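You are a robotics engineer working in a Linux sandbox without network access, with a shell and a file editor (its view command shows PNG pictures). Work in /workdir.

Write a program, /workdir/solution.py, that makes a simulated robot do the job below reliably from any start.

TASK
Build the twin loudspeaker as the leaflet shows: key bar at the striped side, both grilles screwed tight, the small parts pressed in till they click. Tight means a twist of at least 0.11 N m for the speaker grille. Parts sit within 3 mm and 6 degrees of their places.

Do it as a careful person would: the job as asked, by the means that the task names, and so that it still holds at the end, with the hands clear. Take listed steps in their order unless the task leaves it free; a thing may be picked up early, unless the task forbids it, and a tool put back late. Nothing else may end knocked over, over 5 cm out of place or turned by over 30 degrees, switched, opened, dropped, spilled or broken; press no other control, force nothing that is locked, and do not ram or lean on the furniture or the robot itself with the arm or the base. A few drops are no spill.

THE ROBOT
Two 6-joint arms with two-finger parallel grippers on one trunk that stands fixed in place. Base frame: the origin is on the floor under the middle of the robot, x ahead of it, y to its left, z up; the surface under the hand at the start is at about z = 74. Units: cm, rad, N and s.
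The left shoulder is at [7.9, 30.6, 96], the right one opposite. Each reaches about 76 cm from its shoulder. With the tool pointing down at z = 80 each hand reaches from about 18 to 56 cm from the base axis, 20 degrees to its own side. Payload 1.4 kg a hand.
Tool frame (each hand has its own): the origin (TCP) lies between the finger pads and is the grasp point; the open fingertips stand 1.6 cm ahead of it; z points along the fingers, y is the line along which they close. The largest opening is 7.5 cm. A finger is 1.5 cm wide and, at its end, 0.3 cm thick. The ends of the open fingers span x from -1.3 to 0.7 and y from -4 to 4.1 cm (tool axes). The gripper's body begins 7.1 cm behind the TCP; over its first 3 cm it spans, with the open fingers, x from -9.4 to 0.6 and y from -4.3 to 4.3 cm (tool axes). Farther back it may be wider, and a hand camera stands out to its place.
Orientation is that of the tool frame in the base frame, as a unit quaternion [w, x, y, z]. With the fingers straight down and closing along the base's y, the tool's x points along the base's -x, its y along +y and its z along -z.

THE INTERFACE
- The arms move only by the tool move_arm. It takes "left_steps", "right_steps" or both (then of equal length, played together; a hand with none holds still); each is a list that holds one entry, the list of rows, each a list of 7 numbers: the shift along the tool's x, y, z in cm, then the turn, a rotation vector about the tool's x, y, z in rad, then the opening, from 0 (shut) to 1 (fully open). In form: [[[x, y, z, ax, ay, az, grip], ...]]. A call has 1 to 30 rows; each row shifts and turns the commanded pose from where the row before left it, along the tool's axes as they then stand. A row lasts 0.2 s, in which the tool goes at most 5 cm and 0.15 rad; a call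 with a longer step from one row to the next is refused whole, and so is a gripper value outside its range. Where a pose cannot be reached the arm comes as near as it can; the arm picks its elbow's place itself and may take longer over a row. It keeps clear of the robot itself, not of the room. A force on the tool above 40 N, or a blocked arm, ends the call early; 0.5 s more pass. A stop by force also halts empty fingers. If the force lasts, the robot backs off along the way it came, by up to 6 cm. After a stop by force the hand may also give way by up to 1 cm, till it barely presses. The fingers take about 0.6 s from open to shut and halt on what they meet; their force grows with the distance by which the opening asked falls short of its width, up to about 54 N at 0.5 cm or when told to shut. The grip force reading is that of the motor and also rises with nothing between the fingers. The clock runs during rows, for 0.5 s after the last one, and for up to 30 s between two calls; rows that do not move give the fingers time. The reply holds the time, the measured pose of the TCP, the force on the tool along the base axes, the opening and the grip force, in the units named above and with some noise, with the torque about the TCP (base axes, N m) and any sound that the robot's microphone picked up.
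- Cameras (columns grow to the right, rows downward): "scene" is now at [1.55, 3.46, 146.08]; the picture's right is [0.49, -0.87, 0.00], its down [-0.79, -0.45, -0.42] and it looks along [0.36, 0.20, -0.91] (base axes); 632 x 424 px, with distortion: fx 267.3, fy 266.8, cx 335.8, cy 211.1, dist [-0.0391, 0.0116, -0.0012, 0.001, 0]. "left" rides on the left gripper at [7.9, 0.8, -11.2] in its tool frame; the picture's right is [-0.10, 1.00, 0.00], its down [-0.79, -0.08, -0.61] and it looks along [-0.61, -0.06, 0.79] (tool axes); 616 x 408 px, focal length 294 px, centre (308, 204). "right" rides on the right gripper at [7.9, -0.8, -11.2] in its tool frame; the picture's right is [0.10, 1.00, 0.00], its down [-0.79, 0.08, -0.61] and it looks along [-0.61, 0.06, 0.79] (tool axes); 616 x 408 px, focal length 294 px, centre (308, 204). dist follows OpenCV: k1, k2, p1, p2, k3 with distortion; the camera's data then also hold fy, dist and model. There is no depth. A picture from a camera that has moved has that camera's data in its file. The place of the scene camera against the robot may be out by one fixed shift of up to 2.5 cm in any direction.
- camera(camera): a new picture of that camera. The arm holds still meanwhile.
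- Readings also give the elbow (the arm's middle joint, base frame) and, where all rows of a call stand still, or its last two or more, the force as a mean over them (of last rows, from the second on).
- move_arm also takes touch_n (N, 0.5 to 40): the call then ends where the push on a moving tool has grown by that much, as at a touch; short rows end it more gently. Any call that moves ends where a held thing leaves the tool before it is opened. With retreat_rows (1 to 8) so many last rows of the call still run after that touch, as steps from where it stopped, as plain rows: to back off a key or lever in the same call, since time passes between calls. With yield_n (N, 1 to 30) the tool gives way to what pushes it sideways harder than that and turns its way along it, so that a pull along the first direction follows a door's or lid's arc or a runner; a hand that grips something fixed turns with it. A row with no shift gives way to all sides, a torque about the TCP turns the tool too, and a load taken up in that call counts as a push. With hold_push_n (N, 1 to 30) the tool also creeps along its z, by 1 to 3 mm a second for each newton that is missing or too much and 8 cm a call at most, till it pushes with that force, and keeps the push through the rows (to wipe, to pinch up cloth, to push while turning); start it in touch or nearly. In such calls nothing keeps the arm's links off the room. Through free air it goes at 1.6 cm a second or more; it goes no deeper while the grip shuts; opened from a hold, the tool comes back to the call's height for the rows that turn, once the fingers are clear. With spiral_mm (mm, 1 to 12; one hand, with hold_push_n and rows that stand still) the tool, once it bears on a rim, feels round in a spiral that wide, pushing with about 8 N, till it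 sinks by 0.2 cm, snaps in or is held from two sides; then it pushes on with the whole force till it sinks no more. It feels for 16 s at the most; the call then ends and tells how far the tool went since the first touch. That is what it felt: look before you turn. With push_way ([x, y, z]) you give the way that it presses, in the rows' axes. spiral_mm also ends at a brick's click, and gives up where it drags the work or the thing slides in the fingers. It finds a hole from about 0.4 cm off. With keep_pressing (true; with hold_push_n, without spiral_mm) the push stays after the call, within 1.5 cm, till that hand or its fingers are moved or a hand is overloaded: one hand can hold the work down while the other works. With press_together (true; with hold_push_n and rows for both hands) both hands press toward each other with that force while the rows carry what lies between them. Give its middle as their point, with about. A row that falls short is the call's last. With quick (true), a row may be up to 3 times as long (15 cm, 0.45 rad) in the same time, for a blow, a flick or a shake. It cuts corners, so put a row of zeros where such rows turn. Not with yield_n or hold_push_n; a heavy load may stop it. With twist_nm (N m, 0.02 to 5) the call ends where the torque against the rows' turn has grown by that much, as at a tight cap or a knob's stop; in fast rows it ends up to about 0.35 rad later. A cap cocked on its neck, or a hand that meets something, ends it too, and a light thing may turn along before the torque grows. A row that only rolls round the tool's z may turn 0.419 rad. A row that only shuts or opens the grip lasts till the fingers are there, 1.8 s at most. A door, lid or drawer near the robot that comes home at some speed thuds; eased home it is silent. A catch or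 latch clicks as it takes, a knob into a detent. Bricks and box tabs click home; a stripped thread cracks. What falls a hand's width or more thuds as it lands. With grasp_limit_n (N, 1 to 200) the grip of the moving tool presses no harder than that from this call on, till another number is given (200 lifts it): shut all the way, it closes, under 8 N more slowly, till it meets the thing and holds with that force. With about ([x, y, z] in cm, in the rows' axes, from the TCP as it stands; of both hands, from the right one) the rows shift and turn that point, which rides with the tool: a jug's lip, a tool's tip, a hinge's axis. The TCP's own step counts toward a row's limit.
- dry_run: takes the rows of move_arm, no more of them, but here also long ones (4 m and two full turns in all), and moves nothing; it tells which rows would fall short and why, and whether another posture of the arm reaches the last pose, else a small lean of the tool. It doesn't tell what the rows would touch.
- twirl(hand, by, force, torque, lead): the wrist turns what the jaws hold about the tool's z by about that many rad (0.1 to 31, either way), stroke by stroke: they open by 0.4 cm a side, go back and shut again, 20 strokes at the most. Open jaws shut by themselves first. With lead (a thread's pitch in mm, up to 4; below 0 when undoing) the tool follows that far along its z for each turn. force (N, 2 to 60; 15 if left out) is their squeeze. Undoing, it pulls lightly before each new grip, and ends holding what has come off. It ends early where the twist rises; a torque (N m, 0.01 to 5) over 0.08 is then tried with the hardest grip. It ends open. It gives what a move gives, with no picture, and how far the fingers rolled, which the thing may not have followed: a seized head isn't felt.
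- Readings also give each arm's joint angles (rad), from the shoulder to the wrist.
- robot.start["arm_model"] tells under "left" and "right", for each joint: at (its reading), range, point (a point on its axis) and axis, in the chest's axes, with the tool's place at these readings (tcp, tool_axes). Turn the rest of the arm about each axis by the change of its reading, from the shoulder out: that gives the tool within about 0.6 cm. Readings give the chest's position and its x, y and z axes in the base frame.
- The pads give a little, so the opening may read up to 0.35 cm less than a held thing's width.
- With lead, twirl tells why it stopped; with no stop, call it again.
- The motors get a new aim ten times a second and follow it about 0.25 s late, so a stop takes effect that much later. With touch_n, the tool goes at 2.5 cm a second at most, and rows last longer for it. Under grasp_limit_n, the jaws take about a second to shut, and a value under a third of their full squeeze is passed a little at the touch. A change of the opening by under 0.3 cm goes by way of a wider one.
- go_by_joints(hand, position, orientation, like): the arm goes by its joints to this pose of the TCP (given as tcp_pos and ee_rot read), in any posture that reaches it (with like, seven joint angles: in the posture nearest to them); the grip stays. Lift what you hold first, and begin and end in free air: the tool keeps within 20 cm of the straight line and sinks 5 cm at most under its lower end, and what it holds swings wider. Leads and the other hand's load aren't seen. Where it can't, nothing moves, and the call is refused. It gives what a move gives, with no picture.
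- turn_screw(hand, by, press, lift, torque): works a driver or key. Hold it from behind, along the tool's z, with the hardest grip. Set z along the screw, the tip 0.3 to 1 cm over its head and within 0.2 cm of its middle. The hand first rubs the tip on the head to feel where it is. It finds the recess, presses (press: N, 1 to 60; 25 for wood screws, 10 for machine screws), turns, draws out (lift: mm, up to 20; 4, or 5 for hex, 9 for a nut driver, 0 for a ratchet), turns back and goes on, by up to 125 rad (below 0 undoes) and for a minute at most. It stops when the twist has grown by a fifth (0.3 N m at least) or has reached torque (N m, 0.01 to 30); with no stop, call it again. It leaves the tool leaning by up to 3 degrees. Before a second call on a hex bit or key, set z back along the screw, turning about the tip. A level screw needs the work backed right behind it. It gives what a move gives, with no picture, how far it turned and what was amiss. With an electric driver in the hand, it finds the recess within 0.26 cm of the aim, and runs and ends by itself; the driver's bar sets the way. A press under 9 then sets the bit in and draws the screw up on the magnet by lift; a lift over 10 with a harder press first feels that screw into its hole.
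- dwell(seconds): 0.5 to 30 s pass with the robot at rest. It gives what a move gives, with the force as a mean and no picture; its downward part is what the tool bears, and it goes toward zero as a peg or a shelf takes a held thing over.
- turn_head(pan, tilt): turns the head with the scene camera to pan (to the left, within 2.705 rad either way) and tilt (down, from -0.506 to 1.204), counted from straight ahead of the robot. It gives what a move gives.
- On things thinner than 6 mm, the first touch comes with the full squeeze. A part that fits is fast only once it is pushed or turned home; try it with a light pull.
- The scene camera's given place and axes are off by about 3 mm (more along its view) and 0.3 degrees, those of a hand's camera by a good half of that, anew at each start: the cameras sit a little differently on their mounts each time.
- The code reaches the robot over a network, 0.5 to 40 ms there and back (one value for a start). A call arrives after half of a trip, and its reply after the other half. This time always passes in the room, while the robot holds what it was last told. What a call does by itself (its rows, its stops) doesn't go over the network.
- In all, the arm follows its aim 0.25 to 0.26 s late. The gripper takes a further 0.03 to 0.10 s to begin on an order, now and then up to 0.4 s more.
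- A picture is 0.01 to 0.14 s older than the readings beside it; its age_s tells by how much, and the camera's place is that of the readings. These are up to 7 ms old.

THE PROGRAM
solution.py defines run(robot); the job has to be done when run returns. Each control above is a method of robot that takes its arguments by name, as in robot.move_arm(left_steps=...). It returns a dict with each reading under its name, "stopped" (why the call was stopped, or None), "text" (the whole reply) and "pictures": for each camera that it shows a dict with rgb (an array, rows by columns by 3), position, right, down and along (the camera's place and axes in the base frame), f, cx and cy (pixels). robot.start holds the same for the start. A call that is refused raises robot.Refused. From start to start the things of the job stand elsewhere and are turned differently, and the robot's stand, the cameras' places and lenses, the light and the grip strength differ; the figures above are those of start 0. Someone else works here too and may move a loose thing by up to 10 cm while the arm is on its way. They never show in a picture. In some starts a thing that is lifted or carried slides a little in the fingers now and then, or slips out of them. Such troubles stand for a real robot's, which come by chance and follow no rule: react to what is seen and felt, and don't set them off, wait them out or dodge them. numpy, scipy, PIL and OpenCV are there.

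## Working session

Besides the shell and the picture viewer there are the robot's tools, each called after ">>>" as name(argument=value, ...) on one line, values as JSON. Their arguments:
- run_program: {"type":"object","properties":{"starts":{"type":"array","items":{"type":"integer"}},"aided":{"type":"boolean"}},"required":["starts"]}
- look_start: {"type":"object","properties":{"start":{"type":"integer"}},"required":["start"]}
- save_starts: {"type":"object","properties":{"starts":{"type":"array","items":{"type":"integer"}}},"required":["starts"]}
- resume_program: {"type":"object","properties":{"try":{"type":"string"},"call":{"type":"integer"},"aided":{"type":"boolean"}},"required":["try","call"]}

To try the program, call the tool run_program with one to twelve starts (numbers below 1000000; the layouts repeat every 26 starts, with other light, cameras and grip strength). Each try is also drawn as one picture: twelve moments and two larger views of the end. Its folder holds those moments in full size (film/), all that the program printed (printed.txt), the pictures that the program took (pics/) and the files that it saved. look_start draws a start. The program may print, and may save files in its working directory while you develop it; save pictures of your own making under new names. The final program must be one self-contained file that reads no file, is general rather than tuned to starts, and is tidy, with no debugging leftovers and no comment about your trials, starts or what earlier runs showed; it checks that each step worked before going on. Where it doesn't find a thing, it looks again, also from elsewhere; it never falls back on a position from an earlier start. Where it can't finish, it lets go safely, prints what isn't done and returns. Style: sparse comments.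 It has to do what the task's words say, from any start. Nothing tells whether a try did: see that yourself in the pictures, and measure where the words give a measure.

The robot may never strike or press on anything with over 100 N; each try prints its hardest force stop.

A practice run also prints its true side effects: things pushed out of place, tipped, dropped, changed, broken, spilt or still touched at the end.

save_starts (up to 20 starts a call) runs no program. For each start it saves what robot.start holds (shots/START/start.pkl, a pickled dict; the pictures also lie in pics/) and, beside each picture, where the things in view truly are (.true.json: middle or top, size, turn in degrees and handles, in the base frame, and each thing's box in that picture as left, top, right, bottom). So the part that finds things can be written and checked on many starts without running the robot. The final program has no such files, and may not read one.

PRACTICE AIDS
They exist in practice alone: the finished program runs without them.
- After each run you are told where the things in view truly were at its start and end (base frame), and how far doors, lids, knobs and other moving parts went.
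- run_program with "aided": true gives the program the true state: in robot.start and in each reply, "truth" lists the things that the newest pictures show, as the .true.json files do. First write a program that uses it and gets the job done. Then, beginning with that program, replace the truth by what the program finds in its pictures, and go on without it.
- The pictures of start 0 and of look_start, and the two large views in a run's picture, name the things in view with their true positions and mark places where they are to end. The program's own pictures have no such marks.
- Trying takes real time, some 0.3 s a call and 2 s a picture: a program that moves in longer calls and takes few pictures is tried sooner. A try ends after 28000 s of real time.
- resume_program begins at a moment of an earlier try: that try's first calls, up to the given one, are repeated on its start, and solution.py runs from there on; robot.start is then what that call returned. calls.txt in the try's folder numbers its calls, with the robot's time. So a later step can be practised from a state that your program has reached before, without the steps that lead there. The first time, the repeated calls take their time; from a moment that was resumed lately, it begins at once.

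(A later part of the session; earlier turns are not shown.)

```bash
cd /workdir && cat src/e_belief.py src/f_arm.py src/g_things.py
```

```text
# ---------------------------------------------------------------- what is believed

class Belief:
    """One Kalman filter over the errors of the arms and cameras and the poses of all things."""

    def __init__(self):
        self.x, self.P, self.things, self.spare = np.zeros(0), np.zeros((0, 0)), [], []

    def restart(self, x, P):
        self.x, self.P, self.things[:], self.spare = x.copy(), P.copy(), [], []

    def block(self, sigma):
        n, m = len(self.x), len(sigma)
        if not self.spare:
            self.x, self.P = np.pad(self.x, (0, m)), np.pad(self.P, (0, m))
        at = self.spare.pop() if self.spare else slice(n, n + m)
        self.reset(at, sigma)
        return at

    def release(self, at):
        self.spare.append(at)

    def reset(self, at, sigma):
        self.P[at] = self.P[:, at] = 0
        self.loosen(at, sigma)

    def loosen(self, at, sigma):
        self.P[at, at] += np.diag(np.square(sigma))

    def loosen_along(self, at, way):
        way = np.pad(way, (0, 3))
        self.P[at, at] += np.outer(way, way)

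    def fade(self, at, keep, sigma):
        self.x[at] *= keep
        self.P[at] *= keep
        self.P[:, at] *= keep
        self.loosen(at, np.asarray(sigma) * np.sqrt(1 - keep ** 2))

    def rows(self, *parts):
        G = np.zeros((len(parts[0][1]), len(self.x)))
        for at, J in parts:
            G[:, at] += J
        return G

    def spread(self, G):
        return G @ self.P @ G.T

    def redefine(self, at, G):
        """From now on the states at stand for G x."""
        self.P[at] = G @ self.P
        self.P[:, at] = self.P @ G.T

    def know(self, G, change, sigma):
        """G x is found to be off by change, give or take sigma."""
        K = self.P @ G.T @ np.linalg.inv(self.spread(G) + np.diag(np.square(sigma)))
        self.update(K @ change, K @ G @ self.P)

    def learn(self, G, S, change, info):
        """G x had the covariance S, and a measurement with that information has moved it by change."""
        K = self.P @ G.T @ np.linalg.inv(S)
        self.update(K @ change, K @ (S - np.linalg.inv(np.linalg.inv(S) + info)) @ K.T)

    def update(self, step, gain):
        self.x += step
        self.P -= (gain + gain.T) / 2
        for thing in self.things:
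            thing.local = thing.local.nudged(self.x[thing.at])
            self.x[thing.at] = 0


def carried(point, to):
    """Maps a small shift and turn about point to the same motion about to."""
    T = np.eye(6)
    T[:3, 3:] = -skew(to - point)
    return T


# ---------------------------------------------------------------- an arm

MOUNT, ZERO, GIVE, STAND, SLACK, WANDER = slice(0, 6), slice(6, 12), slice(12, 18), slice(18, 23), slice(23, 29), slice(29, 35)
WANDER_SIGMA = np.radians([0.07, 0.07, 0.1, 0.12, 0.08, 0.12])
BACKLASH = np.radians([0.125, 0.01, 0.01, 0.02, 0.05, 0.03])
STIFFNESS = np.array([80.0, 80, 80, 10, 10, 10])
SMOOTH = [1, 3, 4]


class Trouble(Exception):
    """A step can't be done as planned."""


class Lost(Exception):
    """A thing isn't where it was thought to be."""


class Arm:
    """Tracks the aim that the robot holds, and models where the hand truly is for a joint reading."""

    def __init__(self, robot, side, belief):
        self.robot, self.side, self.belief = robot, side, belief
        self.at = belief.block(np.r_[0.15, 0.15, 0.18, [0.0025] * 3, [0.04] * 6, 0, 0.003, 0.004, 0.012, 0.012, 0.012,
                                     [0.3] * 3, 0.015, 0.02, 0.35 * BACKLASH, WANDER_SIGMA])
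        self.x[SLACK], self.x[GIVE] = BACKLASH, [0, 0.002, 0.002, 0.011, 0.011, 0.011]
        self.q, self.slack, self.bias, self.drag, self.load = None, np.zeros(6), np.zeros(6), np.zeros(6), 0.0
        self.grip, self.held, self.hold, self.told, self.adrift, self.clicks = 1.0, None, None, [], True, 0
        self.note(robot.start)
        self.aim = self.q.copy()
        self.body, self.room = body_points(side)

    @property
    def x(self):
        return self.belief.x[self.at]

    @property
    def mount(self):
        return cam_mount(self.side).nudged(self.x[MOUNT])

    @property
    def tool(self):
        return self.model(self.q)[0]

    pose = tool

    def errors(self):
        return self.belief.rows((self.at, self.model(self.q)[1]))

    def points(self, width=None, load=None):
        """Points of the hand, and of a load in the tool's frame, with the room that each needs."""
        more = finger_points(self.width if width is None else width)
        if load is not None:
            more = np.r_[more, load]
        return np.r_[self.body, more], np.r_[self.room, np.zeros(len(more))]

    def doubt(self):
        return np.sqrt(np.linalg.eigvalsh(self.belief.spread(self.errors()[:3]))[-1])

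    def torques(self, q):
        pts, axes, tool = chain(self.side, q)
        spots = [(pts[1] + pts[2]) / 2, (pts[2] + pts[3]) / 2, (pts[3] + pts[4]) / 2,
                 tool([-4.4, 0, -15]), tool([-4, 0, -9]), tool.p]
        mass = np.triu(np.ones((6, 6)), -1) * [1.3, 1.0, 0.45, 0.4, 0.7, self.load]
        lever = mass @ spots - mass.sum(1)[:, None] * pts
        return 0.0981 * (lever[:, 0] * axes[:, 1] - lever[:, 1] * axes[:, 0])

    def stand(self):
        x, p = self.x[STAND], shoulder(self.side)
        return Pose(p + x[:3], rotm([x[3], x[4], 0])) @ Pose(-p)

    def bent(self, q):
        x = self.x
        return x[ZERO] + x[GIVE] * self.torques(q) - x[SLACK] * self.slack + x[WANDER]

    def model(self, q):
        """The tool's true pose, and how it changes with the arm's errors."""
        pts, axes, tool = chain(self.side, q + self.bent(q))
        J = np.vstack([np.cross(axes, tool.p - pts).T, axes.T])
        A = np.c_[np.zeros((6, 6)), J, J * self.torques(q), carried(pts[0], tool.p)[:, :5], -J * self.slack, J]
        return self.stand() @ tool, A

    def joints(self, pose, margin=0.03):
        """The readings at which the tool truly has this pose, or None."""
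        true = ik(self.side, self.stand().inv @ pose)
        if true is None:
            return None
        q = true - self.bent(true - self.x[ZERO])
        return q if np.all(q > Q_LO + margin) and np.all(q < Q_HI - margin) and q[2] > BEND + 0.1 + 2 * margin else None

    def note(self, reply):
        q = np.delete(reply[self.side + "_joint angles"], 2)
        self.read = Pose(reply[self.side + "_tcp_pos"],
                         Rotation.from_quat(np.roll(reply[self.side + "_ee_rot"], -1)).as_matrix())
        J = jacobian(self.side, q)
        noise = np.diag(np.square([8, 8, 8, 0.7, 0.7, 0.7]))
        self.moved(q + J.T @ np.linalg.solve(J @ J.T + noise, self.read.minus(fk(self.side, q))))
        self.width, self.force = reply[self.side + "_gripper_width"], np.array(reply[self.side + "_force"])
        self.reply, self.twist = reply, reply[self.side + "_ft_torque"][2]
        sounds = " ".join(line for line in reply["text"].split("\n") if line.startswith("heard"))
        self.clicks += "snap" in sounds or "click" in sounds

    def moved(self, q):
        if self.q is not None:
            step = q - self.q
            self.slack = np.clip(self.slack + step / BACKLASH, -1, 1)
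            at = slice(self.at.start + WANDER.start, self.at.stop)
            self.belief.fade(at, np.exp(-norm(step) / 0.5 - 0.03 * min(norm(step) / 0.005, 1)), WANDER_SIGMA)
        self.q = q

    def view(self, pic=None):
        """A picture of the hand's camera, placed as the model has it."""
        view = View(pic or self.robot.camera(camera=self.side)["pictures"][self.side])
        nominal = cam_mount(self.side)
        self.told.append((self.read.inv @ view.told).minus(nominal))
        read = view.told @ nominal.nudged(np.median(self.told, 0)).inv
        J = jacobian(self.side, self.q)
        self.moved(self.q + J.T @ np.linalg.solve(J @ J.T + np.eye(6) * 0.01, read.minus(fk(self.side, self.q))))
        view.blind, view.owner = gripper_mask(view, self.mount, self.width), self
        self.place_camera(view)
        return view

    def place_camera(self, view):
        tool, A = self.model(self.q)
        view.cam = tool @ self.mount
        A = carried(tool.p, view.cam.p) @ A
        A[:, MOUNT] = np.kron(np.eye(2), tool.R)
        view.errors = self.at, A

    def find_fingers(self, view):
        """Learn how the camera sits on the hand from where it sees the fingers."""
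        blind, view.blind, view.cam = view.blind, np.zeros_like(view.blind), self.mount
        view.blind[284:] = True
        G = self.belief.rows((slice(self.at.start, self.at.start + 6), -carried(view.cam.p, np.zeros(3))))
        S = self.belief.spread(G) + np.diag(np.square([0.015, 0.008, 0.015, 0.001, 0.001, 0.001]))
        fit = seek(view, finger_shape(self.width), Pose(), np.linalg.inv(S), 11, reaches=(4, 3, 2, 1.5, 1.5))
        if fit.match > 0.6:
            self.belief.learn(G, S, fit.pose.minus(Pose()), fit.info)
        view.blind = gripper_mask(view, self.mount, self.width)
        self.place_camera(view)
        return fit.match > 0.6

    def friction(self, q):
        """How far each joint trails its aim."""
        t = np.abs(self.torques(q))
        return np.radians([0.15, 0.1 + 0.068 * t[1], 0.07 + 0.045 * t[2], 0.22 + 0.1 * t[3], 0.3, 0.24]) * (1 + self.drag)

    def spring(self, q, force, point):
        """How far each joint's aim must lie ahead for a point of the tool to exert a force."""
        pts, axes, tool = chain(self.side, q + self.bent(q))
        return np.cross(axes, tool(point) - pts) @ force / 100 / STIFFNESS

    def neutral(self, q):
        """The aim at which the joints rest at q without help from their friction."""
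        if self.held is None:
            return q + self.bias
        return q + self.bias + self.spring(q, 9.81 * self.load * UP, self.held.local(self.held.kind.centre))

    def row(self, a, b, grip):
        step = a.inv @ b
        return [*map(float, step.p), *map(float, rotv(step.R)), float(grip)]

    def send(self, rows, **options):
        """Play rows. Tells whether the robot's aim has followed them all."""
        self.note(self.robot.move_arm(**{self.side + "_steps": [rows]}, **options))
        short = self.reply["stopped"] or "out of reach" in self.reply["text"]
        if short:
            self.aim = self.q.copy()
            self.adrift |= "is now the measured one" not in self.reply["text"]
        if self.held and self.width < max(self.hold.width - 0.6, 0.6 * self.hold.width):
            raise Lost(self.unload(None))
        return not short

    def unload(self, host):
        thing, self.held, self.hold, self.load = self.held, None, None, 0.0
        thing.attach(host)
        return thing

    def play(self, path, speed=1.0, rest=0, **options):
        """Lead the aim through joint positions. Tells whether it got to the last one."""
        path = [np.clip(q, np.maximum(Q_LO + 0.01, [-9, -9, BEND + 0.08, -9, -9, -9]), Q_HI - 0.01) for q in path]
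        rows, pose = [], fk(self.side, self.aim)
        for a, b in zip([self.aim] + path, path):
            v = jacobian(self.side, (a + b) / 2) @ (b - a)
            pace = min(speed, np.interp(min(a[2], b[2]) - BEND, [0.3, 0.7], [0.2, 1]))
            n = int(max(norm(v[:3]) / 4.9, norm(v[3:]) / 0.147, abs(b[2] - a[2]) / 0.2) / pace) + 1
            while True:
                poses = [pose] + [fk(self.side, a + (b - a) * (i + 1) / n) for i in range(n)]
                leg = np.array([self.row(p, r, self.grip) for p, r in zip(poses, poses[1:])])
                if norm(leg[:, :3]).max() < 4.95 * speed and norm(leg[:, 3:6]).max() < 0.149:
                    break
                n += 1
            rows, pose = rows + leg.tolist(), poses[-1]
        rows += [self.row(pose, pose, self.grip)] * rest
        if not all(self.send(rows[i:i + 30], **options) for i in range(0, len(rows), 30)):
            return False
        self.aim = path[-1]
        return True

    def resync(self, q):
        """In free air: give the robot its aim anew. The rows' sum drifts, and some stops leave it unknown."""
        pose = fk(self.side, q)
        try:
            self.note(self.robot.go_by_joints(hand=self.side, position=pose.p.tolist(), like=np.insert(q, 2, 0).tolist(),
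                                              orientation=np.roll(Rotation.from_matrix(pose.R).as_quat(), 1).tolist()))
        except self.robot.Refused:
            return
        self.aim, self.adrift = q, bool(self.reply["stopped"])

    def lead(self, path, **options):
        """Like play, for readings to be reached: the aim runs ahead of them by the joints' friction."""
        aims, way = [], np.clip((self.aim - self.neutral(self.q)) / self.friction(self.q), -1, 1)
        for a, b in zip([self.q] + path, path):
            way = np.clip(way + (b - a) / np.radians(0.1), -1, 1) * (np.abs(b - a) > np.radians(0.03))
            aims.append(self.neutral(b) + way * self.friction(b))
        return self.play(aims, **options)

    def line(self, goal, start=None, step=1.5):
        """Readings along a straight way of the tool, or None."""
        start = start or self.tool
        d = goal.minus(start)
        n = int(max(norm(d[:3]) / step, norm(d[3:]) / 0.14)) + 1
        path = [self.joints(start.nudged(d * (i + 1) / n), 0.0) for i in range(n)]
        return None if any(q is None for q in path) else path

    def poised(self, step):
        """The aim at which the joints are about to take this step, and the others rest."""
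        lag, way = self.aim - self.neutral(self.q), np.sign(step)
        play = self.friction(self.q)
        return self.neutral(self.q) + np.where(step == 0, 0.3 * np.clip(lag, -play, play), way * np.clip(lag * way, play, 2.5 * play))

    def leverage(self, q, point):
        tool, A = self.model(q)
        return carried(tool.p, tool(point)) @ A[:, ZERO]

    def settle(self, goal, within, tries=8, point=(0, 0, 0), turn=0.012):
        """Creep till a point of the tool is within so much of its place. Small errors are left to the wrist."""
        weight = 1 / np.r_[np.zeros(3) + within, np.zeros(3) + turn]
        for left in range(tries, -1, -1):
            miss = np.r_[goal(point) - self.tool(point), goal.minus(self.tool)[3:]] * weight
            if np.abs(miss).max() < 1 or not left:
                break
            step, before = self.fewest_joints(self.leverage(self.q, point) * weight[:, None], miss), self.q
            if not self.play([self.poised(step) + step]):
                raise Trouble("the %s arm was stopped" % self.side)
            way, play = np.sign(step), self.friction(self.q)
            more = np.clip((self.aim - self.neutral(self.q)) / play - way, -0.6, 0.6) * ((self.q - before) * way > 0.002)
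            self.bias = np.clip(self.bias + 0.08 * more * play, -0.5 * play, 0.5 * play)
            self.drag = np.clip(self.drag + 0.12 * more * way, -0.4, 0.8)
        return np.abs(miss).max()

    @staticmethod
    def fewest_joints(J, miss):
        """The step that removes most of the miss, given that each joint that moves lands a little off."""
        scatter = norm(J, 0) * np.radians([0.09, 0.12, 0.3, 0.13, 0.12, 0.12])
        best = np.inf, None
        for n in range(1, 64):
            use = np.array([n >> j & 1 for j in range(6)], bool)
            step = np.zeros(6)
            step[use] = np.linalg.solve(J[:, use].T @ J[:, use] + np.eye(use.sum()) / 0.04 ** 2, J[:, use].T @ miss)
            cost = norm(miss - J @ step) ** 2 + 0.5 * (scatter[use] ** 2).sum()
            if cost < best[0]:
                best = cost, step
        return best[1]

    def glide(self, shift, point):
        """A short straight move of a point of the tool. The elbow, which sticks and jerks, stays out of it."""
        n = int(norm(shift) / 0.3) + 1
        steps = np.zeros((n + 1, 6))
        for i in range(n):
            steps[i + 1] = steps[i]
            steps[i + 1, SMOOTH] += np.linalg.solve(self.leverage(self.q + steps[i], point)[:3, SMOOTH], shift / n)
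        steps *= np.abs(steps[-1]) > np.radians(0.06)
        return self.play(list(self.poised(steps[-1]) + steps))

    def bear(self, force, point):
        """In touch with something: press straight down on it with so many newtons."""
        ahead = self.spring(self.q, -force * UP, point)
        aim = self.neutral(self.q) + ahead + 0.5 * np.clip(ahead, -self.friction(self.q), self.friction(self.q))
        return self.play(list(np.linspace(self.aim, aim, 5)[1:]), rest=1)

    def set_grip(self, width, rest=1, **options):
        self.grip = float(np.clip(width / OPEN, 0, 1))
        return self.send([[0.0] * 6 + [self.grip]] * rest, **options)


# ---------------------------------------------------------------- the head and the things

class Head:
    def __init__(self, robot, belief):
        self.robot, self.belief = robot, belief
        self.at = belief.block([1.2, 1.2, 1.2, 0.006, 0.006, 0.006])

    def view(self, pic=None):
        view = View(pic or self.robot.camera(camera="scene")["pictures"]["scene"])
        view.owner = self
        self.place_camera(view)
        return view

    def place_camera(self, view):
        view.cam, view.errors = view.told.nudged(self.belief.x[self.at]), (self.at, np.eye(6))


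def lineage(thing):
    return lineage(thing.parent) + [thing] if isinstance(thing.parent, Thing) else [thing]


class Thing:
    """Its pose is kept against its parent: the room, a hand or another thing."""

    def __init__(self, belief, name, pose, spread):
        self.belief, self.name, self.kind = belief, name, KINDS[name]
        self.shape, self.sure, self.fitted, self.clicked, self.astray = self.kind.shape, False, False, False, False
        self.at = belief.block(np.ones(6))
        self.put(pose, spread)
        belief.things.append(self)

    def __repr__(self):
        return "%s at %.1f, %.1f" % (self.name, *self.centre[:2])

    def put(self, pose, spread, turn=None):
        self.parent, self.local = None, pose
        lean = 0.001 if pose.tilt < 0.01 else 0.04
        turn = turn or min(spread / self.kind.radius, 0.15) * (1 if self.kind.period or lean > 0.01 else 0.05)
        self.belief.reset(self.at, [spread, spread, 0.01 + lean, lean, lean, turn])

    def stir(self, shift, turn, rise=0.0, lean=0.0):
        self.belief.loosen(self.at, [shift, shift, rise, lean, lean, turn])

    @property
    def pose(self):
        return self.local if self.parent is None else self.parent.pose @ self.local

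    @property
    def centre(self):
        return self.pose(self.kind.centre)

    def errors(self):
        if self.parent is None:
            return self.belief.rows((self.at, np.eye(6)))
        base = self.parent.pose
        return self.belief.rows((self.at, np.kron(np.eye(2), base.R))) \
            + carried(base.p, base(self.local.p)) @ self.parent.errors()

    def attach(self, parent):
        pose, G = self.pose, self.errors()
        if parent is not None:
            base = parent.pose
            G = np.kron(np.eye(2), base.R.T) @ (G - carried(base.p, pose.p) @ parent.errors())
            pose = base.inv @ pose
        self.belief.redefine(self.at, G)
        self.parent, self.local = parent, pose

    def expected(self, view):
        """How the thing's apparent pose hangs on the belief, and its covariance."""
        at, A = view.errors
        p = self.pose.p
        G = self.errors() - self.belief.rows((at, carried(view.cam.p, p) @ A))
        ray = p - view.cam.p
        S = self.belief.spread(G) + np.diag(np.square([0.012] * 3 + [0.0012 + 0.025 / self.kind.size ** 2] * 3))
        blur = 0.0012 if self.name in LARGE else (0.003 if self.kind.size > 4.5 else 0.005) * (1 + isinstance(self.parent, Arm))
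        S[:3, :3] += np.outer(ray, ray) * (blur * norm(ray) / self.kind.size) ** 2
        return G, S

    def sight(self, view, others=(), least=0.45):
        """Find it in a view near where it is expected."""
        G, S = self.expected(view)
        pose, size = self.pose, self.kind.size
        across = np.linalg.svd([pose.p - view.cam.p])[2][1:]
        reach = 3 * np.sqrt(np.linalg.eigvalsh(across @ S[:3, :3] @ across.T)[-1]) * view.f[0] / norm(pose.p - view.cam.p)
        info = np.linalg.inv(S)
        if reach < 3.5:
            fit = track(view, self.shape, pose, info, others, (3, 2, 1.5, 1.5))
        else:
            steps = min(int(2 * np.sqrt(S[5, 5]) * size / 1.2), 12)
            fit = seek(view, self.shape, pose, info, min(reach, 70), others, np.arange(-steps, steps + 1) * 1.2 / size)
        change = fit.pose.minus(pose)
        fit.surprise = change @ np.linalg.solve(S, change)
        fit.good = fit.match > least and fit.surprise < 40 and fit.count > 5
        return fit

    def accept(self, view, fit):
        G, S = self.expected(view)
        self.belief.learn(G, S, fit.pose.minus(self.pose), fit.info)
        view.owner.place_camera(view)
```

```bash
cd /workdir && cat src/h_find.py src/i_sight.py
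```

```text
# ---------------------------------------------------------------- telling things from the table
# Colours are logarithmic and taken against the table's: brightness from and to, red and blue tint,
# the least and most of that tint, and its scatter.

PAINTS = {
    "teal": (-1.3, 0.1, -0.82, 0.32, 0.5, 1.3, 0.09), "navy": (-1.0, -0.1, -0.37, 0.51, 0.6, 1.2, 0.06),
    "blue": (-0.9, 0.15, -0.62, 0.78, 0.6, 1.15, 0.08), "slate": (-1.3, -0.3, -0.08, 0.25, 0.6, 1.2, 0.04),
    "black": (-2.5, -0.6, -0.07, 0.23, 0.3, 1.4, 0.06), "red": (-1.3, -0.15, 0.9, 0.07, 0.3, 1.3, 0.08),
    "orange": (-1.5, 0.05, 0.45, -0.55, 0.4, 1.7, 0.1), "yellow": (-0.8, 0.15, 0.13, -0.93, 0.3, 1.25, 0.08),
    "green": (-1.2, -0.2, -0.75, -0.24, 0.4, 1.4, 0.1), "cream": (-0.5, 0.6, -0.015, 0.08, None, 1.2, 0.017),
    "foam": (-0.55, 0.55, -0.03, 0.14, None, 1.15, 0.02), "white": (-0.4, 0.75, -0.04, 0.18, None, 1.1, 0.02),
    "silver": (-0.6, 0.7, -0.095, 0.215, 0.6, 1.25, 0.04), "steel": (-1.15, 0.45, -0.07, 0.19, 0.0, 1.15, 0.035),
    "mirror": (-0.9, 0.2, -0.08, 0.19, 0.0, 1.15, 0.035), "dim": (-1.6, 0.2, -0.03, 0.1, 0.0, 1.5, 0.3),
    "gold": (-1.2, 0.3, 0.2, -0.55, 0.3, 1.3, 0.08), "mirrored table": (-0.9, 0.45, -0.07, 0.19, 0.0, 0.4, 0.04),
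}


def fill(image, uv, value=1):
    cv2.fillConvexPoly(image, cv2.convexHull(np.rint(np.clip(uv, -3000, 3000) * 8).astype(np.int32)), value, shift=3)
    return image


def grown(mask, by):
    return cv2.dilate(mask.astype(np.uint8), cv2.getStructuringElement(cv2.MORPH_ELLIPSE, (2 * by + 1,) * 2)) > 0


def ramp(x, lo, hi):
    return np.clip((x - lo) / (hi - lo), 0, 1)


def silhouette(view, kind, pose):
    mask = np.zeros((view.h, view.w), np.uint8)
    for P, _ in kind.shape.lumps:
        Q = view.cam.inv(pose(P))
        if Q[:, 2].max() > 1:
            fill(mask, view.lens(Q))
    return mask > 0


class Colours:
    """A view's colours against those of the table around."""

    def __init__(self, view, seed):
        L = np.log(view.soft + 6)
        F = np.dstack([L.mean(2), L[..., 0] - L[..., 1], L[..., 2] - L[..., 1]])
        warm = seed & (F[..., 2] < -0.06) & (np.abs(F[..., 1]) < 0.15)
        usual = np.median(F[warm], 0) if warm.sum() > 300 else np.array([4.8, 0.0, -0.19])
        D, limits = F - usual, (0.08, -0.6, 0.6)
        for _ in range(2):
            bare = (norm(D[..., 1:]) < limits[0]) & (D[..., 0] > limits[1]) & (D[..., 0] < limits[2]) & ~view.blind
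            sums = cv2.resize(np.dstack([F * bare[..., None], bare]).astype(np.float32), None, fx=0.25, fy=0.25,
                              interpolation=cv2.INTER_AREA)
            sums = cv2.GaussianBlur(sums, (0, 0), 3 if view.dist is not None else 7) + 1e-3 * np.r_[usual, 1].astype(np.float32)
            D, limits = F - cv2.resize(sums[..., :3] / sums[..., 3:], F.shape[1::-1]), (0.045, -0.25, 0.1)
        self.D = D
        tint, light = norm(D[..., 1:]), D[..., 0]
        self.fore = np.max([ramp(tint + 0.04 * np.minimum(light, 0), 0.05, 0.1), ramp(-light, 0.8, 1.1),
                            ramp(light, 0.1, 0.22) * ramp(D[..., 2], 0.01, 0.035)], 0)

    def fits(self, paint, window=np.s_[:, :]):
        lo, hi, red, blue, least, most, scatter = PAINTS[paint]
        light, tint, way = self.D[window][..., 0], self.D[window][..., 1:], np.array([red, blue], np.float32)
        share = np.clip(tint @ way / (way @ way), np.clip(1.9 * light, 0, 0.85) if least is None else least, most)
        off = norm(tint - share[..., None] * way) / scatter
        return np.exp(-0.5 * (off ** 2 + ((light - np.clip(light, lo, hi)) / 0.12) ** 2))

    def worth(self, paint, window):
        fit, fore = self.fits(paint, window), self.fore[window]
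        return (fore * (1.25 * fit - 0.25) + (1 - fore) * (0.9 * fit - 1)).astype(np.float32)


class Guess:
    def __init__(self, name, pose, score, share):
        self.name, self.pose, self.score, self.share, self.match = name, pose, score, share, 0.0

    @property
    def value(self):
        return self.score * (0.3 + self.match)


class Patch:
    """A part of a view in which to try out what stands there."""

    def __init__(self, view, colours, middle, half, hidden):
        self.view, self.colours, self.middle = view, colours, np.asarray(middle, float)
        self.corner = np.rint(self.middle).astype(int) - half
        self.size = 2 * half + 1
        lo, hi = np.clip(self.corner, 0, [view.w, view.h]), np.clip(self.corner + self.size, 0, [view.w, view.h])
        self.window = np.s_[lo[1]:hi[1], lo[0]:hi[0]]
        self.inner = np.s_[lo[1] - self.corner[1]:hi[1] - self.corner[1], lo[0] - self.corner[0]:hi[0] - self.corner[0]]
        self.open = self.padded(~hidden[self.window])
        self.maps = {}

    def padded(self, image):
        out = np.zeros((self.size, self.size), np.float32)
        out[self.inner] = image
        return out

    def worth(self, paint):
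        if paint not in self.maps:
            self.maps[paint] = self.padded(self.colours.worth(paint, self.window)) * self.open
        return self.maps[paint]

    def render(self, kind, pose):
        image, paints = np.zeros((self.size, self.size), np.uint8), sorted(kind.paints)
        order = 1 if pose.inv(self.view.cam.p)[2] > kind.centre[2] else -1
        for P, paint in kind.shape.lumps[::order]:
            uv = self.view.project(pose(P)) - self.corner
            fill(image, uv - 0.4 * unit(uv - uv.mean(0)), paints.index(paint) + 1)
        paints = ["mirrored table" if paint == "mirror" and pose.tilt < 0.3 else paint for paint in paints]
        return [(paint, (image == i + 1).astype(np.float32)) for i, paint in enumerate(paints)]

    def judge(self, name, pose, slide=0):
        """How much of the picture's colour it explains, at its best shift within slide pixels."""
        layers = self.render(KINDS[name], pose)
        inner = np.s_[slide:self.size - slide, slide:self.size - slide]
        total = sum(cv2.matchTemplate(self.worth(paint), mask[inner], cv2.TM_CCORR) for paint, mask in layers)
        v, u = np.unravel_index(total.argmax(), total.shape)
        centre = pose(KINDS[name].centre)
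        pose = pose.shifted(self.view.at_height(self.view.project(centre) + [u - slide, v - slide], centre[2]) - centre)
        whole = sum(mask for _, mask in layers)
        seen = (whole[inner] * self.open[v:v + self.size - 2 * slide, u:u + self.size - 2 * slide]).sum()
        guess = Guess(name, pose, total[v, u], total[v, u] / max(seen, 1))
        guess.seen = seen / max(whole.sum(), 1)
        return guess

    def guesses(self, name, slide, toppled, floor):
        kind, out = KINDS[name], []
        for R in kind.rests[1:] if toppled else kind.rests[:1]:
            level = abs(R[2, 2]) > 0.999
            span = kind.period if level else 2 * PI
            for yaw in np.arange(0, max(span, 0.1), PI / (16 if kind.size > 10 else 8)):
                high = kind.resting(0, 0, R, floor)(kind.centre)[2]
                out.append(self.judge(name, kind.resting(*self.view.at_height(self.middle, high)[:2], rz(yaw) @ R, floor), slide))
        return out

    def refine(self, guess, others):
        kind = KINDS[guess.name]
        lean = 0.002 if guess.pose.tilt < 0.01 else 0.06
        turn = 0.25 if kind.period or lean > 0.01 else 0.01
        fit = track(self.view, kind.shape, guess.pose, prior_info([0.5, 0.5, 0.06 + lean, lean, lean, turn]), others,
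                    (5, 4, 3, 2, 1.5, 1.5) if self.size > 60 else (3, 2, 1.5, 1.5))
        guess = self.judge(guess.name, fit.pose)
        guess.match, guess.fit = fit.match, fit
        return guess


def identify(view, colours, blob, hidden, names, others=(), topple=True, floor=TABLE):
    """The likeliest thing behind a blob of pixels, or None."""
    v, u = np.nonzero(blob)
    middle = np.array([u.mean(), v.mean()])
    scale = view.f[0] / (view.cam.inv(view.at_height(middle, floor + 1))[2])
    area = len(u) / scale ** 2
    shares = {paint: colours.fits(paint, (v, u)).mean() for paint in PAINTS}
    names = [name for name in names if area > 0.03 * KINDS[name].radius ** 2
             and max(shares[paint] for paint in KINDS[name].paints) > 0.15]
    if not names:
        return None
    slide = int(min(max(np.ptp(u), np.ptp(v)) / 2, 45) + 3)
    patches = {name: Patch(view, colours, middle, int(1.25 * KINDS[name].radius * scale) + slide + 2, hidden) for name in names}
    best = None
    for toppled in (False, True)[:1 + topple]:
        found = sorted((g for name in names for g in patches[name].guesses(name, slide, toppled, floor)), key=lambda g: -g.score)
        for guess in found[:8 if toppled else 4]:
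            if guess.score > max(0.7 * found[0].score, 0.6 * best.score if best else 0):
                guess = patches[guess.name].refine(guess, others)
                if best is None or guess.value > best.value * (1.2 if toppled and best.pose.tilt < 0.01 else 1):
                    best = guess
        if best and best.match > 0.7 and best.score > 0.65 * len(u):
            break
    return best


# ---------------------------------------------------------------- looking

LARGE = ("case", "rack", "baffle", "leaflet")
SMALL = [name for name in KINDS if name not in LARGE]


def blobs(mask, least):
    n, labels, stats, _ = cv2.connectedComponentsWithStats(mask.astype(np.uint8))
    return [labels == i for i in 1 + np.argsort(-stats[1:, 4]) if stats[i, 4] >= least]


def hull_of(mask):
    return cv2.convexHull(cv2.findNonZero(mask.astype(np.uint8)))[:, 0]


class Sight:
    """Keeps the list of things up to date from pictures."""

    def __init__(self, robot):
        self.robot, self.belief = robot, Belief()
        self.arms = [Arm(robot, side, self.belief) for side in SIDES]
        self.head = Head(robot, self.belief)
        self.things, self.table = self.belief.things, None

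    def named(self, name):
        return [t for t in self.things if t.name == name]

    def add(self, name, pose, spread):
        return Thing(self.belief, name, pose, spread)

    def forget(self, thing):
        self.things.remove(thing)
        self.belief.release(thing.at)

    def inland(self, P):
        """How far points lie inside the table's edge."""
        way = unit(np.roll(self.table, -1, 0) - self.table)
        off = np.asarray(P)[..., None, :2] - self.table
        return (way[:, 0] * off[..., 1] - way[:, 1] * off[..., 0]).min(-1)

    def covers(self, view, centre, radius, but=None):
        """The things that may hide what stands at centre."""
        ray, out = centre - view.cam.p, []
        for t in self.things:
            pose = t.pose
            d = pose(t.kind.centre) - view.cam.p
            along = np.clip(d @ ray / (ray @ ray), 0, 1)
            if t is not but and norm(d - along * ray) < t.kind.radius + radius:
                near = but is not None and (t is but.parent or t.parent is but or t.parent is but.parent is not None)
                out.append((t.shape, pose, (-0.012 if t.kind.size > 10 else 0.03) if near else 0.12))
        return out

    def observe(self, view, thing, least=0.45):
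        fit = thing.sight(view, self.covers(view, thing.centre, thing.kind.radius, thing), least)
        if fit.good:
            thing.accept(view, fit)
        return fit

    def mask_robot(self, view):
        mask = np.zeros((view.h, view.w), np.uint8)
        if view.owner is self.head:
            fill(mask, view.project(np.array([(x, y, 96) for x in (2, 14.3) for y in (-37, 37)])))
        for arm in self.arms:
            if arm is not view.owner:
                joints, _, tool = chain(arm.side, arm.q + arm.bent(arm.q))
                bones = [joints[0], joints[2], joints[3], joints[4], tool([-3, 0, -7]), tool([5, 0, -10]), tool.p]
                for a, b in zip(bones, bones[1:]):
                    Q = view.cam.inv(np.array([p + 6 * d for p in (a, b) for d in np.r_[np.eye(3), -np.eye(3)]]))
                    if Q[:, 2].min() > 3:
                        fill(mask, view.lens(Q))
        view.blind = view.blind | (mask > 0)

    def on_table(self, view, margin=0.0):
        uv = np.dstack(np.meshgrid(np.arange(0, view.w, 4) + 1.5, np.arange(0, view.h, 4) + 1.5))
        P = view.at_height(uv, TABLE)
        inside = self.inland(P) if self.table is not None else 1 - np.abs((P[..., :2] - [47, 0]) / [17, 35]).max(-1)
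        return (cv2.resize(inside.astype(np.float32), None, fx=4, fy=4)[:view.h, :view.w] > margin) & ~view.blind

    def colours(self, view):
        if view.colours is None:
            self.mask_robot(view)
            view.colours = Colours(view, self.on_table(view))
        return view.colours

    def find_table(self, view):
        bare = cv2.morphologyEx((self.colours(view).fore < 0.3).astype(np.uint8), cv2.MORPH_OPEN, np.ones((5, 5)))
        top = blobs(bare, 5000)
        if not top:
            raise Trouble("the table isn't in sight")
        P = view.at_height(hull_of(top[0]), TABLE)[:, :2].astype(np.float32)
        self.table = cv2.convexHull(cv2.boxPoints(cv2.minAreaRect(P)))[:, 0].astype(float)

    def find_leaflet(self, view):
        colours = self.colours(view)
        paper = blobs(cv2.morphologyEx((colours.fits("white") * (colours.D[..., 0] > 0.2) * ~view.blind > 0.2).astype(np.uint8),
                                       cv2.MORPH_CLOSE, np.ones((3, 3))), 1500)
        for blob in paper:
            P = view.at_height(hull_of(blob), TABLE)[:, :2]
            foot = P[np.argsort(P[:, 0])][0]
            legs = [(b - a) * np.sign(b[1] - a[1]) for a, b in zip(P, np.roll(P, 1, 0)) if max(a[0], b[0]) < foot[0] + 20]
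            if self.inland(foot) > 0 and legs:
                way = unit(max(legs, key=lambda d: d[1]))
                base = flat(0, 0, np.arctan2(-way[0], way[1]))
                Q = P @ base.R[:2, :2]
                front = Q[Q[:, 0] < Q[:, 0].min() + 2]
                pose = base @ Pose([Q[:, 0].min(), (front[:, 1].min() + front[:, 1].max()) / 2, 0])
                return self.note_down(view, "leaflet", pose, 0.7)

    def note_down(self, view, name, pose, spread):
        """A new thing, tied to the camera that saw it."""
        thing = self.add(name, pose, 3.0)
        if pose.tilt < 0.01:
            thing.local = flat(*pose.p[:2], pose.yaw, pose.p[2] if pose.p[2] > TABLE + 0.35 else TABLE)
        across = np.linalg.svd([pose.p - view.cam.p])[2][1:]
        self.belief.know(across @ thing.expected(view)[0][:3], across @ (pose.p - thing.local.p), [spread, spread])
        view.owner.place_camera(view)
        return thing

    def find_large(self, view):
        colours, area = self.colours(view), self.on_table(view)
        for name, paint in (("case", "teal"), ("rack", "navy"), ("baffle", "slate")):
            hidden = view.blind | self.taken(view, [t for t in self.things if t.name in LARGE and t.name != "leaflet"], 0)
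            mask = (colours.fits(paint) > 0.3) & area & ~hidden & ~self.taken(view, self.named("leaflet") * (name != "case"), 0)
            found = [identify(view, colours, blob, hidden, [name], topple=False) for blob in blobs(mask, 400)[:2]]
            best = max(filter(None, found), key=lambda g: g.value, default=None)
            if best and best.share > 0.3 and not self.named(name):
                self.note_down(view, name, best.pose, 0.25).stir(0, 0.02)

    def taken(self, view, things, margin):
        mask = np.zeros((view.h, view.w), bool)
        for t in things:
            mask |= silhouette(view, t.kind, t.pose)
        return grown(mask, margin) if margin else mask

    def find_small(self, view, known, within, topple=True):
        """Guesses for whatever shows on the table besides the known things."""
        colours = self.colours(view)
        hidden = ~self.on_table(view, 1.5) | self.taken(view, known, 2)
        todo, out = blobs((colours.fore > 0.5) & ~hidden, 3), []
        while todo:
            blob = todo.pop(0)
            v, u = np.nonzero(blob)
            spot = view.at_height([u.mean(), v.mean()], TABLE + 1)
            area = len(u) * (view.cam.inv(spot)[2] / view.f[0]) ** 2
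            if norm(spot - view.cam.p) > within or not 0.3 < area < 120:
                continue
            others = [c for c in self.covers(view, spot, 3) if any(c[0] is t.shape and norm(c[1].p - t.pose.p) < 1e-6 for t in known)]
            guess = identify(view, colours, blob, hidden, SMALL, others, topple)
            if guess and guess.share > 0.15 and guess.seen > 0.25:
                out.append(guess)
                hidden = hidden | grown(silhouette(view, KINDS[guess.name], guess.pose), 2)
                todo += [b for b in blobs(blob & ~hidden, 3) if b.sum() < len(u)]
        return out
```

```bash
cd /workdir && cat src/j_motion.py
```

```text
# ---------------------------------------------------------------- getting about

PARK = np.array([-1.5, -0.2, 1.6, 1.4, PI / 2, 0])
CELLS = np.array([(x, y, TABLE + 0.8) for x in np.arange(18, 86, 3.0) for y in np.arange(-90, 91, 3.0)])
TRUNK = Shape().box(0, 0, 14.5, 37, 60, 96)


def stance(azimuth, pitch):
    """The tool's axes with the fingers leaning by pitch toward azimuth."""
    return rz(azimuth) @ ry(-pitch) @ DOWN


def bearing(arm, point):
    d = point - shoulder(arm.side)
    return np.arctan2(d[1], d[0]), norm(d[:2])


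class Motion(Sight):
    def __init__(self, robot):
        super().__init__(robot)
        self.dice = np.random.default_rng(0)
        self.unparked, self.unseen = set(self.arms), np.ones(len(CELLS))

    def obstacles(self, *skip):
        return [(t.shape, t.pose.inv, t.centre, t.kind.radius, t.pose(t.kind.hull)[:, 2].max())
                for t in self.things if t not in skip and not isinstance(t.parent, Arm)]

    @staticmethod
    def clearance(P, room, obstacles, far=3.0, table=True):
        out = min(far, (P[:, 2] - room).min() - TABLE if table else far)
        if (P[:, 0] - room).min() < 14.5 + far:
            out = min(out, (TRUNK.distance(P) - room).min())
        low = P[:, 2] - room
        for shape, inverse, centre, radius, top in obstacles:
            k = np.flatnonzero(low < top + out)
            k = k[norm(P[k] - centre) - room[k] < radius + out]
            if len(k):
                out = min(out, (shape.distance(inverse(P[k])) - room[k]).min())
        return out

    def carried_points(self, arm):
        return arm.points(max(arm.width, arm.grip * OPEN), None if arm.held is None else arm.held.local(arm.held.kind.skin))

    @staticmethod
    def raised(arm, q, height):
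        pose = arm.model(q)[0]
        inward = unit((shoulder(arm.side) - pose.p) * [1, 1, 0])
        for back in (0, 0.3, 0.7, 1.2):
            higher = arm.joints(pose.shifted(height * (UP + back * inward)), 0.0)
            if higher is not None:
                return higher
        return q - [0, height / 50, 0, 0, 0, 0]

    def route(self, arm, goal):
        """Readings that lead straight up, across in free air, and straight down to goal."""
        pts, room = self.carried_points(arm)
        obstacles, want = self.obstacles(), 2.2 + 1.5 * arm.doubt()

        def free(qs):
            return self.clearance(np.concatenate([arm.model(q)[0](pts[::2]) for q in qs]), np.tile(room[::2], len(qs)),
                                  obstacles, want + 1)

        def ladder(q, extra):
            steps = [q]
            while len(steps) < 10 and (free(steps[-1:]) < want + 0.3 or extra > 0):
                extra -= 1.5 * (free(steps[-1:]) >= want + 0.3)
                steps.append(self.raised(arm, q, 1.5 * len(steps)))
            return steps

        best = -np.inf, None
        for extra, fold in ((0, 0), (1.5, 0), (3, 0), (6, 0), (3, 0.5), (6, 0.5), (9, 0), (6, 1)):
            up, down = ladder(arm.q, extra), ladder(goal, extra)
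            across = [up[-1], down[-1]]
            if fold:
                tucked = [q + fold * np.r_[0, PARK[1:4] - q[1:4], 0, 0] for q in across]
                across[1:1] = tucked
            gap = min(free(np.linspace(a, b, 2 + int(norm(b - a) / 0.06))) for a, b in zip(across, across[1:]))
            if gap > best[0]:
                best = gap, up[1:] + across[1:-1] + down[::-1]
            if gap > want:
                break
        return best[1]

    def rise(self, arm, height=2.5):
        arm.lead([self.raised(arm, arm.q, h) for h in np.linspace(0, height, 4)[1:]], speed=0.4)

    def travel(self, arm, goal, exact=False, speed=0.8):
        q = arm.joints(goal, 0.0) if isinstance(goal, Pose) else goal
        if q is None:
            raise Trouble("out of reach")
        for other in self.arms:
            if other is not arm and other in self.unparked and goal is not PARK:
                self.park(other)
        self.unparked.add(arm)
        for _ in range(2):
            if arm.adrift or norm(arm.aim - arm.q) > 0.05:
                self.rise(arm, 3)
                arm.resync(arm.q)
            if arm.lead(self.route(arm, q), speed=speed):
                return arm.resync(arm.aim) if exact else None
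            arm.adrift = True
        raise Trouble("the %s arm was stopped on its way" % arm.side)

    def park(self, arm):
        if arm in self.unparked:
            self.travel(arm, PARK)
            self.unparked.discard(arm)

    def viewpoint(self, arm, point, azimuth, pitch, distance, row=130):
        R, mount = stance(azimuth, pitch), arm.mount
        return Pose(point - distance * unit(R @ mount.R @ [0, (row - 204) / 294, 1]) - R @ mount.p, R)

    def can_look(self, arm, pose, obstacles):
        pts, room = self.carried_points(arm)
        need = 1.5 + 2 * arm.doubt()
        return arm.joints(pose, 0.08) is not None and self.clearance(pose(pts), room, obstacles, need + 1) > need

    def look_at(self, point, distance=24, avoid=(), thing=None, arms=None):
        """A hand camera's view of point, from another side than those in avoid, or None."""
        obstacles, options = self.obstacles(), []
        for arm in arms or self.arms:
            azimuth, reach = bearing(arm, point)
            for turn in (0, 0.4, -0.4, 0.9, -0.9, 1.5, -1.5):
                for pitch in (0.15, -0.15, 0.4, 0.65):
                    for far in (1, 1.25, 1.55):
                        pose = self.viewpoint(arm, point, azimuth + turn, pitch, distance * far)
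                        eye = pose(arm.mount.p)
                        same = sum(np.exp(-(norm(unit(eye - point) - unit(e - point)) / 0.35) ** 2) for e in avoid)
                        cost = 0.2 * abs(turn) + abs(pitch - 0.15) + 2 * (far - 1) + 2 * same + reach / 40
                        options.append((cost + 0.5 * (arm not in self.unparked), arm, pose, eye))
        best = np.inf, None, None
        for cost, arm, pose, eye in sorted(options, key=lambda o: o[0]):
            if cost < best[0] and self.can_look(arm, pose, obstacles):
                rim = point + circle(0, 0, 0.8, 0, 6)
                hidden = np.any([t.shape.hides(t.pose.inv(rim), t.pose.inv(eye), 0.2) for t in self.things
                                 if t is not thing and 1 < norm(t.centre - point) < 30] + [np.zeros(6)], 0).mean()
                stretch = max(BEND + 0.7 - arm.joints(pose)[2], 0)
                best = min(best, (cost + 3 * hidden + 2 * stretch, arm, pose), key=lambda o: o[0])
        if best[1] is not None:
            self.travel(best[1], best[2])
            return best[1].view()

    def orient(self, view, thing):
        """Decide which way round a nearly symmetric thing stands."""
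        others, pose = self.covers(view, thing.centre, thing.kind.radius, thing), thing.local
        fits = []
        for turn in (0, PI):
            thing.local = pose @ Pose(R=rz(turn))
            fits.append(thing.sight(view, others))
        better = int(fits[1].match > fits[0].match)
        thing.local = pose @ Pose(R=rz(better * PI))
        if fits[better].good and abs(fits[0].match - fits[1].match) > 0.05:
            thing.accept(view, fits[better])
            thing.sure = True

    def calibrate(self, arm, looks):
        """Learn the arm's errors by looking at the large things from many postures."""
        good = 0
        for _ in range(looks + 6):
            targets = [t for t in self.things if t.name in ("case", "baffle", "rack")]
            obstacles, best = self.obstacles(), (-np.inf, None)
            for _ in range(150):
                thing = targets[self.dice.integers(len(targets))]
                first = arm.doubt() > 0.8
                point = thing.centre + [*self.dice.uniform(-3, 3, 2) * (not first), 1]
                turn, pitch = self.dice.uniform([-1.6, -0.25], [1.6, 0.7]) * (0.5 if first else 1)
                pose = self.viewpoint(arm, point, bearing(arm, point)[0] + turn, pitch, self.dice.uniform(20, 32) + 10 * first, 115)
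                q = arm.joints(pose, 0.1)
                if q is not None and self.can_look(arm, pose, obstacles):
                    S = self.belief.spread(self.belief.rows((arm.at, arm.model(q)[1])) * np.c_[[1, 1, 1, 15, 15, 15]])
                    gain = (1 if first else np.trace(S)) * (0.4 if thing.name == "rack" else 1 if thing.sure else 2) \
                        / norm(pose(arm.mount.p) - point)
                    best = max(best, (gain * self.dice.uniform(0.7, 1), pose), key=lambda o: o[0])
            if best[1] is None:
                break
            self.travel(arm, best[1])
            good += self.see_large(arm.view())
            if good >= looks:
                return True
        return False

    @staticmethod
    def in_sight(view, P, things, margin):
        seen = view.clear(view.project(P), margin)
        for t in things:
            if t.name in LARGE:
                seen &= ~t.shape.hides(t.pose.inv(P), t.pose.inv(view.cam.p), 0.5)
        return seen

    def share_seen(self, view, thing):
        pose = thing.pose
        P = pose(thing.kind.skin)
        if view.cam.inv(P)[:, 2].min() < 2:
            return 0.0
        seen = view.clear(view.project(P), 2)
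        for shape, at, grow in self.covers(view, thing.centre, thing.kind.radius, thing):
            seen &= ~shape.hides(at.inv(P), at.inv(view.cam.p), -0.03)
        return seen.mean()

    def see_large(self, view):
        """Observe the case, baffle and rack as far as they show. Tells whether one was found."""
        found = False
        shown = [(self.share_seen(view, t), t) for t in self.things if t.name in ("case", "baffle", "rack")]
        for share, thing in sorted(shown, key=lambda s: -s[0] / norm(s[1].centre - view.cam.p)):
            if share > 0.4 and norm(thing.centre - view.cam.p) < 55:
                if thing.kind.period > PI and not thing.sure:
                    self.orient(view, thing)
                    found |= thing.sure
                else:
                    good = self.observe(view, thing).good or share > 0.6 and self.follow(view, thing)
                    thing.astray = not good and (thing.astray or share > 0.8)
                    found |= good
        return found

    def follow(self, view, thing):
        """Observe a large thing that may have been pushed a little, with what is built into it."""
        root, kept = lineage(thing)[0], self.belief.P.copy()
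        root.stir(1.2, 0.06)
        if self.observe(view, thing, 0.55).good:
            return True
        self.belief.P = kept
        return False

    def scan(self, view, within=36):
        """Bring the list up to date with all that a close view shows."""
        self.see_large(view)
        near = np.flatnonzero((norm(CELLS - view.cam.p) < within) & (view.cam.inv(CELLS)[:, 2] > 5))
        self.unseen[near[self.in_sight(view, CELLS[near], self.things, 12)]] *= 0.2
        known, doubtful = [], []
        for t in list(self.things):
            plain = t.name in SMALL and t.parent is None and norm(t.centre - view.cam.p) < within \
                and self.share_seen(view, t) > 0.85
            (doubtful if plain and not (t.sure and self.confirm(view, t)) else known).append(t)
        for guess in self.find_small(view, known, within + 4):
            centre = guess.pose(KINDS[guess.name].centre)
            sure = guess.seen > 0.8 and guess.match > 0.55 and guess.share > 0.3
            twins = [t for t in self.things if t.name in SMALL and t.parent is None and norm(t.centre - centre) < 1.3
                     or t in doubtful and t.name == guess.name and norm(t.centre - centre) < 3]
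            if guess.pose.tilt > 0.01:
                sure &= any(t.name == guess.name and t.pose.R[:, 2] @ guess.pose.R[:, 2] > 0.85 for t in twins)
            if sure or guess.match > 0.4 and not any(t in known for t in twins):
                for t in twins:
                    self.forget(t)
                thing = self.note_down(view, guess.name, guess.pose, 0.15)
                thing.sure = sure and self.observe(view, thing).good
        for t in doubtful:
            if t in self.things:
                self.forget(t)

    def confirm(self, view, thing, least=0.5):
        """Observe a thing, if both its edges and its colours are there."""
        fit = thing.sight(view, self.covers(view, thing.centre, thing.kind.radius, thing), least)
        if fit.good and not (thing.sure and fit.match > 0.62):
            centre = fit.pose(thing.kind.centre)
            half = int(1.4 * thing.kind.radius * view.f[0] / view.cam.inv(centre)[2]) + 3
            patch = Patch(view, self.colours(view), view.project(centre), half, view.blind)
            fit.good = patch.judge(thing.name, fit.pose).share > 0.15
        if fit.good:
            thing.accept(view, fit)
        return fit.good

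    def survey(self, pan=0.0):
        for arm in self.arms:
            self.park(arm)
        self.robot.turn_head(pan=pan, tilt=1.0)
        view = self.head.view()
        if self.table is None:
            self.find_table(view)
        if not self.named("leaflet"):
            self.find_leaflet(view)
        self.find_large(view)
        for guess in self.find_small(view, list(self.things), 150, topple=False):
            if guess.match > 0.3 and min(bearing(arm, guess.pose.p)[1] for arm in self.arms) < 80:
                self.note_down(view, guess.name, guess.pose, 0.3)
        return view

    def inspect(self, distance=26):
        """Have a close look at each thing that isn't known for sure."""
        eyes = []
        for _ in range(40):
            todo = [t for t in self.things if t.name in SMALL and not t.sure]
            if not todo:
                return
            side = -1 if self.arms[1] in self.unparked else 1
            thing = max(todo, key=lambda t: side * t.centre[1])
            spot = thing.centre
            before = [eye for at, eye in eyes if norm(at - spot) < 2]
            near = [t.centre for t in todo if norm(t.centre - spot) < 12 and not before and distance > 20]
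            view = len(before) < 4 and self.look_at(np.mean(near + [spot], 0), 19 if before else distance, before, thing)
            if view:
                eyes.append((spot, view.cam.p))
                self.scan(view)
            else:
                self.forget(thing)
```

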